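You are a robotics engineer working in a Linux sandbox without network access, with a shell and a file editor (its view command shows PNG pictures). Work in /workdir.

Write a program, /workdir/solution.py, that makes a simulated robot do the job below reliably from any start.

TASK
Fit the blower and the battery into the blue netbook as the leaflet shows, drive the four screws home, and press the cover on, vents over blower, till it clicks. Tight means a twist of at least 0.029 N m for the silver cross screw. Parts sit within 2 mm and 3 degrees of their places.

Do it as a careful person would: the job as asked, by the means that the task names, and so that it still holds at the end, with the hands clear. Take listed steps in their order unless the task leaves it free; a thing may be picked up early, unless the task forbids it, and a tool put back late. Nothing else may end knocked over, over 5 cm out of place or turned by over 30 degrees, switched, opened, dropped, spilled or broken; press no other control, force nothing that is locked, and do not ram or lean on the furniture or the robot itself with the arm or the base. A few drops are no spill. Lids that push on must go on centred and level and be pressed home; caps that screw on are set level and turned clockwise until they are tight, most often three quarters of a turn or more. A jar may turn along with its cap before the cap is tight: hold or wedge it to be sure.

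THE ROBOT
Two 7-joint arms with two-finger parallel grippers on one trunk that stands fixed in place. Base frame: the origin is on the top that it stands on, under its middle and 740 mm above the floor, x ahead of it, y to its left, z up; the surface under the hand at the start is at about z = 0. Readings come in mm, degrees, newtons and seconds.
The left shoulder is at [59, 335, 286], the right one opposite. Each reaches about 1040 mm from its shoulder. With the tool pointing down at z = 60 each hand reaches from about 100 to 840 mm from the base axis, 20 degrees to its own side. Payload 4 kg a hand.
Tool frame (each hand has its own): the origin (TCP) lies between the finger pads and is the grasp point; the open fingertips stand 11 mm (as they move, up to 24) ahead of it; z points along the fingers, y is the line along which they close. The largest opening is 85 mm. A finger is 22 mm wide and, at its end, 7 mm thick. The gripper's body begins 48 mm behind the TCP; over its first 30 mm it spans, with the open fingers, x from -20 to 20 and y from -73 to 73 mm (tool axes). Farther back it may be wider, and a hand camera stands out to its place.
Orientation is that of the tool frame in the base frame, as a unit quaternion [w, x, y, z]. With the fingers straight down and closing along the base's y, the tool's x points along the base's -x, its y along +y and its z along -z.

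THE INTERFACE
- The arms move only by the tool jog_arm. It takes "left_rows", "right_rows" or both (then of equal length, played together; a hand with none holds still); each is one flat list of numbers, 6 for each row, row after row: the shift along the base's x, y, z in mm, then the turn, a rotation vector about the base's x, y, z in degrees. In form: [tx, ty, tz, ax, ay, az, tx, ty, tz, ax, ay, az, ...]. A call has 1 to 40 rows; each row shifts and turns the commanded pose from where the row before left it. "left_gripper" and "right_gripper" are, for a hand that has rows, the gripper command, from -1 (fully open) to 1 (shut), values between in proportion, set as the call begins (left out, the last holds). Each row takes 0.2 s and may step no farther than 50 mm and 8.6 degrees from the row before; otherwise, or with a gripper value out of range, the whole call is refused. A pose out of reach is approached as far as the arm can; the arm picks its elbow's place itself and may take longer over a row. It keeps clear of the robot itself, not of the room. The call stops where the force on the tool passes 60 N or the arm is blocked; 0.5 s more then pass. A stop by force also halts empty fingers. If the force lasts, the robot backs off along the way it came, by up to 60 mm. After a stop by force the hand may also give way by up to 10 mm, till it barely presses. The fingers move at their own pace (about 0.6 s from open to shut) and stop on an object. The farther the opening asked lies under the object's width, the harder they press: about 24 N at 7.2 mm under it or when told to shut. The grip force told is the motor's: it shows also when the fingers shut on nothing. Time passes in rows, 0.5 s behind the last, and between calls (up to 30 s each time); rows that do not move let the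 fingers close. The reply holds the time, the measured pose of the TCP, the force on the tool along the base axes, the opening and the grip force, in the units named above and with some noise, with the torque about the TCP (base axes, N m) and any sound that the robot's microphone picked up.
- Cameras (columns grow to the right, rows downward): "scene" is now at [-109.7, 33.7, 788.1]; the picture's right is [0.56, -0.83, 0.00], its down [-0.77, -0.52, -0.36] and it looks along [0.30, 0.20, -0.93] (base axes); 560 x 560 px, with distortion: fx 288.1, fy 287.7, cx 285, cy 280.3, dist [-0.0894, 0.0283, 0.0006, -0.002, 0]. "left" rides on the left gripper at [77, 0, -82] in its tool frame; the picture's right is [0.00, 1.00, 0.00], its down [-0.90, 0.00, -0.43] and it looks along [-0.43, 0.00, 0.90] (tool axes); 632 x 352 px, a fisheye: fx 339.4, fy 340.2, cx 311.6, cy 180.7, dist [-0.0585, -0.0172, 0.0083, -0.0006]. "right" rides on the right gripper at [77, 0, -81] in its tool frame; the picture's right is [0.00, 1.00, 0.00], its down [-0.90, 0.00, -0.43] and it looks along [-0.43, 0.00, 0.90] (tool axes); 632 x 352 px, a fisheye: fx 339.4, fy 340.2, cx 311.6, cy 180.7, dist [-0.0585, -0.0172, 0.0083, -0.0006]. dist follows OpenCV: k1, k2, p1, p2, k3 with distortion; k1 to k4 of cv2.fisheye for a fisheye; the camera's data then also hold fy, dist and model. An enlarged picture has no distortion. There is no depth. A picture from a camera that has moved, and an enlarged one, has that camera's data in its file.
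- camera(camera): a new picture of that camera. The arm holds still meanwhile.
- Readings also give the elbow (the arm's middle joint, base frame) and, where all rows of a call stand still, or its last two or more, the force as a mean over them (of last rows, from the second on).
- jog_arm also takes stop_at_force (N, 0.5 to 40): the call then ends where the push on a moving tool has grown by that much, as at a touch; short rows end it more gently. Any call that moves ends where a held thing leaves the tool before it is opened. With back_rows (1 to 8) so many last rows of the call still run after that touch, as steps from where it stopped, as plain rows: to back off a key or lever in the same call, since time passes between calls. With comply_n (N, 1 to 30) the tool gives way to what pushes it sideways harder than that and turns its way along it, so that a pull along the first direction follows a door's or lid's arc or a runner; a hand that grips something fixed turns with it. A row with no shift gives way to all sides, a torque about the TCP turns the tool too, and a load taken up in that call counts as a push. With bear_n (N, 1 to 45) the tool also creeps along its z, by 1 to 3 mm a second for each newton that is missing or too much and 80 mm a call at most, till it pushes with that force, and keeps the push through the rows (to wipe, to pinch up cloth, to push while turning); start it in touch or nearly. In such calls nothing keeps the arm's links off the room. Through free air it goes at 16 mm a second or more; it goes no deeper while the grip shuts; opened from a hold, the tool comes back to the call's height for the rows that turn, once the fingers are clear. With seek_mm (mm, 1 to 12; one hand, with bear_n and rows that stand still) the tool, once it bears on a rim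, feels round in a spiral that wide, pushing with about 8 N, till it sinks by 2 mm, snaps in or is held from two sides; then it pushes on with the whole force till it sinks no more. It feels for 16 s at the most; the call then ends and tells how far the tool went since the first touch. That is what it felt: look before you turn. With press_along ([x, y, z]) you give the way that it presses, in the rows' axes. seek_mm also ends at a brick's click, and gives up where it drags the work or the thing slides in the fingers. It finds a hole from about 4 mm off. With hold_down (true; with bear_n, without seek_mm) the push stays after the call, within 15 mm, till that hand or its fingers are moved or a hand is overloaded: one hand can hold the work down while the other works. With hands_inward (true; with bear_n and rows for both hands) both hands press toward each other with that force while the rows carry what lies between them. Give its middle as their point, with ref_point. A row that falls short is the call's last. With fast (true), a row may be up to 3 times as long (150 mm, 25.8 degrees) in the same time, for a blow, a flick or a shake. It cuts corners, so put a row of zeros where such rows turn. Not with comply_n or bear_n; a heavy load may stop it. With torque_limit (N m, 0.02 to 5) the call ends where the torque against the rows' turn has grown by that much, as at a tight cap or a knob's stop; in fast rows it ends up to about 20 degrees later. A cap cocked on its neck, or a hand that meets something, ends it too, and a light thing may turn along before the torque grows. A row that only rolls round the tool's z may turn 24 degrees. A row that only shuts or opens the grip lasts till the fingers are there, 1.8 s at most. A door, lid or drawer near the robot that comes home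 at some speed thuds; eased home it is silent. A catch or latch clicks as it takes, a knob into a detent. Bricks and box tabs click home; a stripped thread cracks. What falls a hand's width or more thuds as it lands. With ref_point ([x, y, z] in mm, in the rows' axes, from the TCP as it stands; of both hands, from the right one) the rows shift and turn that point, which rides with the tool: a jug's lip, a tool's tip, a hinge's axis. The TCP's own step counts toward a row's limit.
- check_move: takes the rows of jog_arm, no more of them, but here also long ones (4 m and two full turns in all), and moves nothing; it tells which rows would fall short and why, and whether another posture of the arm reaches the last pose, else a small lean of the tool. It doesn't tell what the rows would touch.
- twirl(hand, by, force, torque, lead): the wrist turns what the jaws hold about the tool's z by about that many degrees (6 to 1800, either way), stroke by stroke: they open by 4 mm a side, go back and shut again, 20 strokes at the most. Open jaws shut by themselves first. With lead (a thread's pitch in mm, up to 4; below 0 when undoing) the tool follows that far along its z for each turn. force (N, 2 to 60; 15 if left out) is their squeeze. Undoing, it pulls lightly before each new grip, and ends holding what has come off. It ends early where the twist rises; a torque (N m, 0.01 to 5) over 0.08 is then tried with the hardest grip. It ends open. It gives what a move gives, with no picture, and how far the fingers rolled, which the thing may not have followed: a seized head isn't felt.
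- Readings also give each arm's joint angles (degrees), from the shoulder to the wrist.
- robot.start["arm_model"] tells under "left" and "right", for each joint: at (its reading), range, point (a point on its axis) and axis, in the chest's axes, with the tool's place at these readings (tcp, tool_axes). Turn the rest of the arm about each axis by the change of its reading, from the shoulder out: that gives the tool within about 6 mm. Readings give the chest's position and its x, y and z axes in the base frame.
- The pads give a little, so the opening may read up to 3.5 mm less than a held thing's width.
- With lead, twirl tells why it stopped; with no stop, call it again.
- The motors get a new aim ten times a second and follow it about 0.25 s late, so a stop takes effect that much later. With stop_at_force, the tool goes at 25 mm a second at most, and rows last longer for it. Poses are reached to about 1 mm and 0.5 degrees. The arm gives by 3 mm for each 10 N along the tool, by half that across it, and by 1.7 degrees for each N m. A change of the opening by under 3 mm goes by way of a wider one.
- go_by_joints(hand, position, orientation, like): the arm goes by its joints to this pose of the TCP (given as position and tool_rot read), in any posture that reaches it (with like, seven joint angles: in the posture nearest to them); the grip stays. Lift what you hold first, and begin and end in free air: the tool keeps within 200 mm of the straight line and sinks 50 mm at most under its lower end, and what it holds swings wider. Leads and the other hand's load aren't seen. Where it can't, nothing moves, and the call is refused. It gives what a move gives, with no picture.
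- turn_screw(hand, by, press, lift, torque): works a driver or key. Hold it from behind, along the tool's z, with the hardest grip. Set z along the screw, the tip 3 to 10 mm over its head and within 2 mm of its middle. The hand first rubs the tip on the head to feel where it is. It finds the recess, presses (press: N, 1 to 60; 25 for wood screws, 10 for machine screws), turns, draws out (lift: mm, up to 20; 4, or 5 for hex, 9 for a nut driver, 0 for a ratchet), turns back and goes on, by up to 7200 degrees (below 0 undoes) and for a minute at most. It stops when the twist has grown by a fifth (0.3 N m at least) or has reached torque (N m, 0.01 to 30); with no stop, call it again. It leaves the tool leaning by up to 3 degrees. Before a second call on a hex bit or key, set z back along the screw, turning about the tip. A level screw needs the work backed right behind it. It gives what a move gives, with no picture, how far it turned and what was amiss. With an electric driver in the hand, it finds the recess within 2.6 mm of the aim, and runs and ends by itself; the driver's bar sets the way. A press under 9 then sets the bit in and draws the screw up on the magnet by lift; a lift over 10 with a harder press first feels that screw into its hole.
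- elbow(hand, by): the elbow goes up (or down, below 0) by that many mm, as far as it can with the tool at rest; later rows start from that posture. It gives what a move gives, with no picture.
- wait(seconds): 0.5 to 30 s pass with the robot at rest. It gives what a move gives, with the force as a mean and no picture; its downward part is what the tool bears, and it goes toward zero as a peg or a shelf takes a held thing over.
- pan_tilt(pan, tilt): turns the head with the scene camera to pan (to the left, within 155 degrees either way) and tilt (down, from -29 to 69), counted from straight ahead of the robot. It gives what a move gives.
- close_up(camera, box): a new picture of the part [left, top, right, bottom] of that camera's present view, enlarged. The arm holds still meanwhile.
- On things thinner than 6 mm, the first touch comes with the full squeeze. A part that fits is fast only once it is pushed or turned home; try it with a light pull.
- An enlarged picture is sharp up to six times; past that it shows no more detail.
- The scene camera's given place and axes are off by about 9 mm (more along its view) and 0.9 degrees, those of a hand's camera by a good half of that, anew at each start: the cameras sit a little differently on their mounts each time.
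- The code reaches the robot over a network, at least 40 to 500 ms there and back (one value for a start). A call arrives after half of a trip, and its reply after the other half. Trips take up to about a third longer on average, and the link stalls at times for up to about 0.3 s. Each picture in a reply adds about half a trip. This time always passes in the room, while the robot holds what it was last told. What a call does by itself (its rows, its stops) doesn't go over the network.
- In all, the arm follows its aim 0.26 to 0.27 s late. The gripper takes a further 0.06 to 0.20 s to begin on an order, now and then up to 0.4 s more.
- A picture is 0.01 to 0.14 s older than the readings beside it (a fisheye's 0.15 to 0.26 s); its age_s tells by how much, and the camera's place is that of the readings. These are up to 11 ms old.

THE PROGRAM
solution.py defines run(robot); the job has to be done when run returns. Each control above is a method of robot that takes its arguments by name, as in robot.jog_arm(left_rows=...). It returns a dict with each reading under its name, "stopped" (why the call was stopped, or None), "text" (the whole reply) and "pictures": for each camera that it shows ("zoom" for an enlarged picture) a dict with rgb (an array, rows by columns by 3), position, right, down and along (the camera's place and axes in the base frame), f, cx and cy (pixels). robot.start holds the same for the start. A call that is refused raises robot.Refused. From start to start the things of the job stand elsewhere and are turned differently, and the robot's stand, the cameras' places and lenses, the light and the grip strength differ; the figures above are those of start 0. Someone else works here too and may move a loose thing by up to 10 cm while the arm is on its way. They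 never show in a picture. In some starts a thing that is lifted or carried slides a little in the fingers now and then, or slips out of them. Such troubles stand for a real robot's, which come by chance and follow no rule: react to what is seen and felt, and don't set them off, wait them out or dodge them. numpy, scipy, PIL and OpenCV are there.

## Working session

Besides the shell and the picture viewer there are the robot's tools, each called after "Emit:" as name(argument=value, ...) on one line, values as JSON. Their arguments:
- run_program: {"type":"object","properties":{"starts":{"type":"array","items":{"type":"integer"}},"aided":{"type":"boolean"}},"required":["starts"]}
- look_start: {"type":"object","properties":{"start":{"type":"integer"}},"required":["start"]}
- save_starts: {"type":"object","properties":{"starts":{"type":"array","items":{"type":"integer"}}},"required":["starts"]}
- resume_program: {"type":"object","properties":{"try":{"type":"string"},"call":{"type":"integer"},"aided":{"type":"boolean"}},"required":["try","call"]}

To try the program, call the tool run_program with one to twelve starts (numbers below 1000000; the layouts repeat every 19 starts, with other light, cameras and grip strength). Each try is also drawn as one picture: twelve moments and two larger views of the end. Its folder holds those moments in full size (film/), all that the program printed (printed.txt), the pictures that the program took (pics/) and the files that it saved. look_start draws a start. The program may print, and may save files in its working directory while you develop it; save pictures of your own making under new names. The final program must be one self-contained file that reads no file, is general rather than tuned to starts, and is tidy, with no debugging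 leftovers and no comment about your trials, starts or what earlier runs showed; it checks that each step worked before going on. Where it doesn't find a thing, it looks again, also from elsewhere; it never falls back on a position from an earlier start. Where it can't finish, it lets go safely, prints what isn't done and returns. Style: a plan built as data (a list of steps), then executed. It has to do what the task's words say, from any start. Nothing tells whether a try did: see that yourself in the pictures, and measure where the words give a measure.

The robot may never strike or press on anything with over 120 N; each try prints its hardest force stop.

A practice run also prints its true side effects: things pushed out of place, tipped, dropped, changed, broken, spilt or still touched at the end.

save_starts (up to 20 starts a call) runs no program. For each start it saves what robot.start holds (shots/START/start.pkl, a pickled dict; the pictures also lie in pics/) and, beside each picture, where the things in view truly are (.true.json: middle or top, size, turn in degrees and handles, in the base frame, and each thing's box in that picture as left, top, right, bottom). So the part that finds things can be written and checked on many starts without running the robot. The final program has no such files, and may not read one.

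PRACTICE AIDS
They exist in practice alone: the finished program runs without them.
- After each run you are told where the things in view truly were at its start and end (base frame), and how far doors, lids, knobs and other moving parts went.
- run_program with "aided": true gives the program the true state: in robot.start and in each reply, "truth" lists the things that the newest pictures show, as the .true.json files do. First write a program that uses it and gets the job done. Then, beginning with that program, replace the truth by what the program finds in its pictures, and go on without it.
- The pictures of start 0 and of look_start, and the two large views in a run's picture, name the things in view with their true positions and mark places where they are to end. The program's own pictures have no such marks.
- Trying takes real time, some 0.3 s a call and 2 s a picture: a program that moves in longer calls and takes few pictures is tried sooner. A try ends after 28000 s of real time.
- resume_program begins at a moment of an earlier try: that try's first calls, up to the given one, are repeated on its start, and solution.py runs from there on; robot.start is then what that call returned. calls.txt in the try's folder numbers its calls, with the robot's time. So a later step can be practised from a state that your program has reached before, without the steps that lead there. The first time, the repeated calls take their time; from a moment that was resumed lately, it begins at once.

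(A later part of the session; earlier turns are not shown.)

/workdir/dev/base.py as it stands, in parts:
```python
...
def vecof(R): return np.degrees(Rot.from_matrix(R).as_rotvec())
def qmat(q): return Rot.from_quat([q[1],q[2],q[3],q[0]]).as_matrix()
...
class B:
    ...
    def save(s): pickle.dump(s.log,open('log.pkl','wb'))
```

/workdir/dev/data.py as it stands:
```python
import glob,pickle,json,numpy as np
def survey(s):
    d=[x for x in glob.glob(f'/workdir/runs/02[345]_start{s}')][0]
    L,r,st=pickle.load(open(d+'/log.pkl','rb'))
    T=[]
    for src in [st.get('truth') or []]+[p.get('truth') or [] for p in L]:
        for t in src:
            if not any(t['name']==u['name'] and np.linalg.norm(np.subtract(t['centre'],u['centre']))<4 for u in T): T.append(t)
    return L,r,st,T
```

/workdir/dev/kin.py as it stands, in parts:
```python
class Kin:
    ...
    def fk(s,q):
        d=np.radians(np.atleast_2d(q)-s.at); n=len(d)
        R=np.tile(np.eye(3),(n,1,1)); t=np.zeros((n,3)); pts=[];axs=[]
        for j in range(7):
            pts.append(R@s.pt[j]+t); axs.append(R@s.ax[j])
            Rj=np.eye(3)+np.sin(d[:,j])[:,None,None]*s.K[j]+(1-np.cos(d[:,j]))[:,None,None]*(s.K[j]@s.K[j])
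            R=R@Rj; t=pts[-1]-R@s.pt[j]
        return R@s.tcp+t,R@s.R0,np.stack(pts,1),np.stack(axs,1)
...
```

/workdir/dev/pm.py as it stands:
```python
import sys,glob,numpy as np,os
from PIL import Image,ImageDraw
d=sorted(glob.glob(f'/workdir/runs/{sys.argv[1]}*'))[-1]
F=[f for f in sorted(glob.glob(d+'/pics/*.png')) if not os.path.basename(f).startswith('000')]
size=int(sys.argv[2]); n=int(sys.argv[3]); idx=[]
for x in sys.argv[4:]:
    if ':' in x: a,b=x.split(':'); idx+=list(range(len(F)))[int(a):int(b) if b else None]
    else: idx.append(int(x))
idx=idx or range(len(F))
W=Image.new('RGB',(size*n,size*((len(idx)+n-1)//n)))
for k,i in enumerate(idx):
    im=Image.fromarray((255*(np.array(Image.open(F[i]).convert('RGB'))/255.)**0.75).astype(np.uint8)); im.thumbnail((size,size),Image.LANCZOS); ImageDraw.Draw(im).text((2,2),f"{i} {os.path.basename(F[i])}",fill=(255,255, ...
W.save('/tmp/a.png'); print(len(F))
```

View /tmp/a.png

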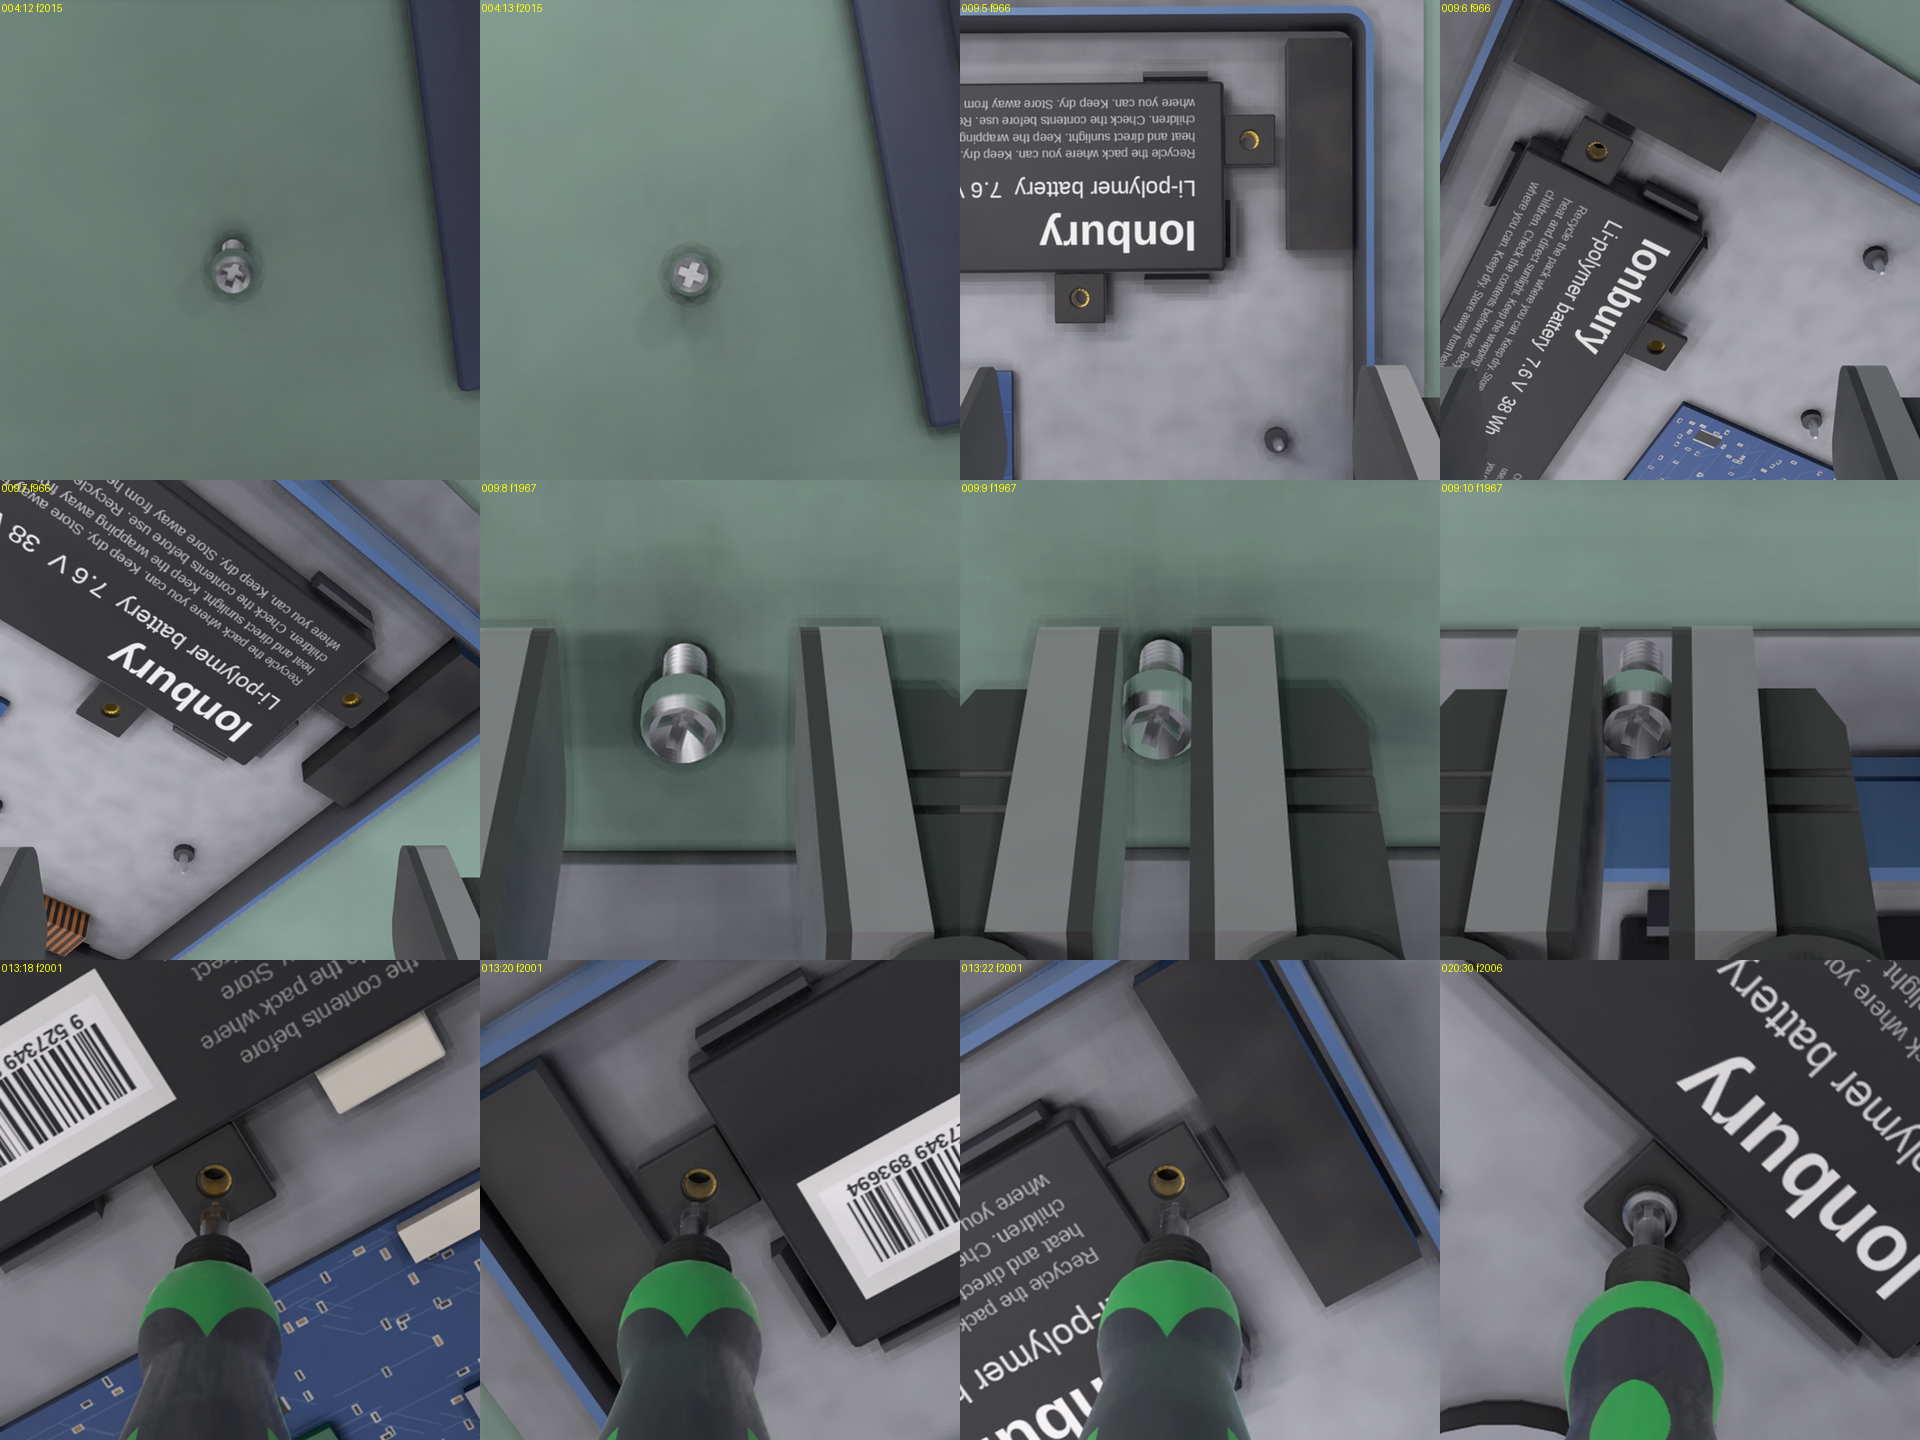

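View /tmp/b.png

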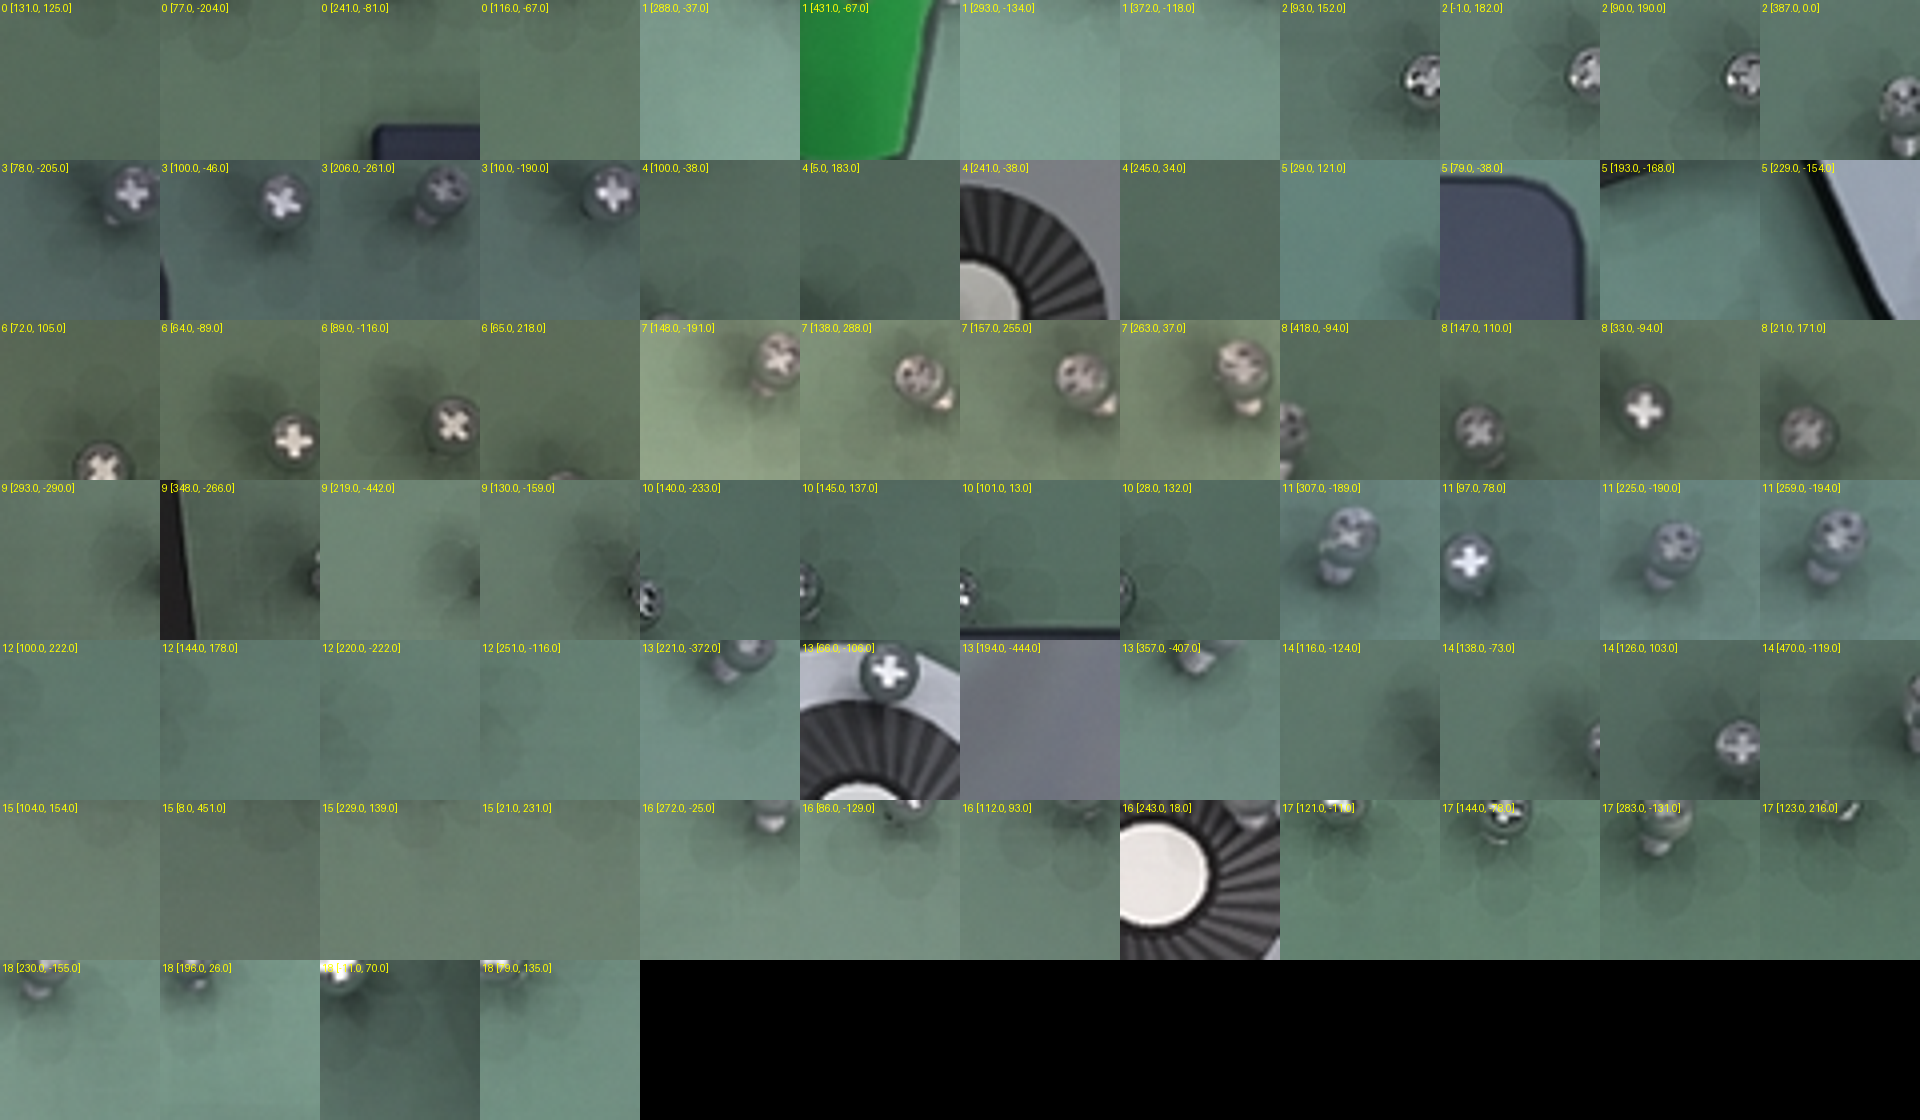

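```bash
cd /workdir/dev; python3 - <<'E'
from base import *
from data import survey
exec(open('kin.py').read())
np.set_printoptions(precision=3,suppress=True,linewidth=150)
for s in (0,7):
  L,r,st,T=survey(s)
  if s==0: print(st.keys()); print({k:v for k,v in L[-1].items() if k not in('rgb','truth')}); print(r['text'])
  for h in ('left','right'):
    K=Kin(st['arm_model'][h],np.array(st['chest position']))
    P,R,pts,ax=K.fk(np.zeros(7)); print(h,K.lim.tolist()); print(np.c_[pts[0],ax[0]]); print(P,R[0])
    P,R,pts,ax=K.fk(r[h+'_joint angles']); print('err',P-r[h+'_position'],vecof(R[0]@qmat(r[h+'_tool_rot']).T))
print(cv2.__version__,hasattr(cv2,'SIFT_create'))
E
head -30 ../runs/021_start3/calls.txt | cut -c1-220
```

```text
dict_keys(['stopped', 'text', 't', 'left_position', 'left_tool_rot', 'left_contact_force', 'left_torque', 'left_opening', 'left_gripper_force', 'left_joint angles', 'left_elbow', 'right_position', 'right_tool_rot', 'right_contact_force', 'right_torque', 'right_opening', 'right_gripper_force', 'right_joint angles', 'right_elbow', 'chest position', 'chest axes', 'head pan, tilt', 'truth', 'arm_model'])
{'position': array([-211.4,  -89. ,  899.8]), 'right': array([-0.866,  0.5  ,  0.   ]), 'down': array([-0., -0., -1.]), 'along': array([-0.5  , -0.866,  0.   ]), 'f': 288.1, 'cx': 285.0, 'cy': 280.3, 'fy': 287.7, 'dist': array([-0.089,  0.028,  0.001, -0.002,  0.   ]), 'model': 'radial', 'age_s': 0.099, 'cam': 'scene', 'tag': 'room', 'box': None}
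t: 39.2
left_position: [294.4, 329.1, 1016.1]
left_tool_rot: [0.726, 0.201, 0.612, 0.24]
left_contact_force: [0.1, -0.3, -0.2]
left_torque: [0.0, 0.02, -0.04]
left_opening: 85.2
left_gripper_force: 0.3
left_joint angles: [-2.0, -24.8, 0.6, 44.6, -2.8, 60.6, -142.3]
left_elbow: [-117.1, 330.6, 668.6]
right_position: [294.5, -328.5, 1016.5]
right_tool_rot: [0.691, 0.278, 0.581, 0.328]
right_contact_force: [0.5, 0.0, 0.1]
right_torque: [0.01, 0.0, -0.02]
right_opening: 85.2
right_gripper_force: 0.1
right_joint angles: [1.8, -24.8, -0.8, 44.6, 3.0, 60.4, 127.7]
right_elbow: [-116.7, -338.7, 669.2]
chest position: [0.1, 0.1, 285.8]
chest axes: [[1.0, 0.0, 0.0], [0.0, 1.0, 0.0], [0.0, 0.0, 1.0]]
head pan, tilt: [-120.0, 0.0]
left [[-175.0, 175.0], [-126.0, 126.0], [-175.0, 175.0], [2.0, 145.0], [-175.0, 175.0], [-117.0, 117.0], [-175.0, 175.0]]
[[  60.1    330.1    157.5      0.       0.      -1.   ]
 [  60.131  335.434  285.8      0.       1.       0.   ]
 [  60.079  341.84   496.236    0.      -0.       1.   ]
 [  60.139  335.454  706.62    -0.       1.       0.   ]
 [  60.184  329.066  915.038    0.      -0.       1.   ]
 [  60.162  328.883 1020.96     0.       1.       0.   ]
 [  60.181  328.759 1188.46     0.      -0.       1.   ]]
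[[  60.261  328.855 1330.46 ]] [[-1. -0.  0.]
 [ 0. -1. -0.]
 [ 0. -0.  1.]]
err [[ 0.975  0.061 -0.734]] [0.009 0.149 0.007]
right [[-175.0, 175.0], [-126.0, 126.0], [-175.0, 175.0], [2.0, 145.0], [-175.0, 175.0], [-117.0, 117.0], [-175.0, 175.0]]
[[  60.1   -329.9    157.5      0.       0.       1.   ]
 [  60.14  -335.304  285.8      0.       1.       0.   ]
 [  60.101 -341.668  496.249    0.       0.      -1.   ]
 [  60.056 -335.241  706.596    0.       1.       0.   ]
 [  60.094 -328.881  915.012   -0.       0.      -1.   ]
 [  60.059 -328.74  1020.994   -0.       1.       0.   ]
 [  60.139 -328.544 1188.494   -0.       0.      -1.   ]]
[[  60.154 -328.539 1330.494]] [[-1. -0.  0.]
 [ 0. -1. -0.]
 [ 0. -0.  1.]]
err [[ 0.254  0.506 -0.257]] [-0.04  -0.029  0.108]
left [[-175.0, 175.0], [-126.0, 126.0], [-175.0, 175.0], [2.0, 145.0], [-175.0, 175.0], [-117.0, 117.0], [-175.0, 175.0]]
[[  60.1    330.     157.5      0.       0.      -1.   ]
 [  60.105  335.345  285.8      0.       1.       0.   ]
 [  60.054  341.813  496.188   -0.       0.       1.   ]
 [  60.067  335.376  706.604   -0.       1.       0.   ]
 [  60.039  329.023  915.057   -0.      -0.       1.   ]
 [  60.048  328.823 1020.974    0.       1.      -0.   ]
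 [  60.062  328.685 1188.474   -0.       0.       1.   ]]
[[  60.044  328.704 1330.474]] [[-1.  0. -0.]
 [-0. -1.  0.]
 [-0.  0.  1.]]
err [[-0.159  0.5    0.144]] [ 0.01  -0.062 -0.057]
right [[-175.0, 175.0], [-126.0, 126.0], [-175.0, 175.0], [2.0, 145.0], [-175.0, 175.0], [-117.0, 117.0], [-175.0, 175.0]]
[[  60.1   -330.     157.5      0.       0.       1.   ]
 [  60.119 -335.376  285.8      0.       1.       0.   ]
 [  60.084 -341.741  496.203    0.      -0.      -1.   ]
 [  60.089 -335.375  706.609    0.       1.      -0.   ]
 [  60.161 -328.994  915.036   -0.       0.      -1.   ]
 [  60.172 -328.856 1020.972    0.       1.      -0.   ]
 [  60.125 -328.662 1188.372    0.       0.      -1.   ]]
[[  60.106 -328.639 1330.472]] [[-1. -0. -0.]
 [ 0. -1. -0.]
 [-0. -0.  1.]]
err [[ 0.436  0.537 -0.362]] [-0.061  0.037  0.152]
4.12.0 True
1 15.6 s go_by_joints
2 16.8 s wait
3 16.9 s close_up
4 33.4 s go_by_joints
5 34.5 s wait
6 34.7 s close_up
7 49.5 s go_by_joints
8 50.7 s wait
9 50.8 s close_up
10 53.5 s go_by_joints
11 54.6 s wait
12 54.8 s close_up
13 62.7 s go_by_joints
14 63.8 s wait
15 64.0 s close_up
16 70.1 s go_by_joints
17 71.3 s wait
18 71.4 s close_up
19 76.0 s go_by_joints
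20 77.2 s wait
21 77.3 s close_up
22 85.3 s go_by_joints
23 99.8 s go_by_joints
24 105.3 s go_by_joints
25 106.4 s jog_arm
26 108.0 s jog_arm
27 109.8 s go_by_joints
28 111.6 s jog_arm
29 113.3 s jog_arm
30 121.9 s go_by_joints
```

```bash
cd /workdir/dev; python3 pm.py 010 480 4 0:12; python3 - <<'E'
from base import *
from data import survey
from PIL import Image,ImageDraw
L,r,st,T=survey(16)
W=Image.new('RGB',(1920,960)); k=0
for p in L:
    if p['tag'] in('body','hand'):
        W.paste(Image.fromarray(p['rgb']).resize((480,480)),((k%4)*480,(k//4)*480)); k+=1
W.save('/tmp/b.png')
E
```

```text
10
```

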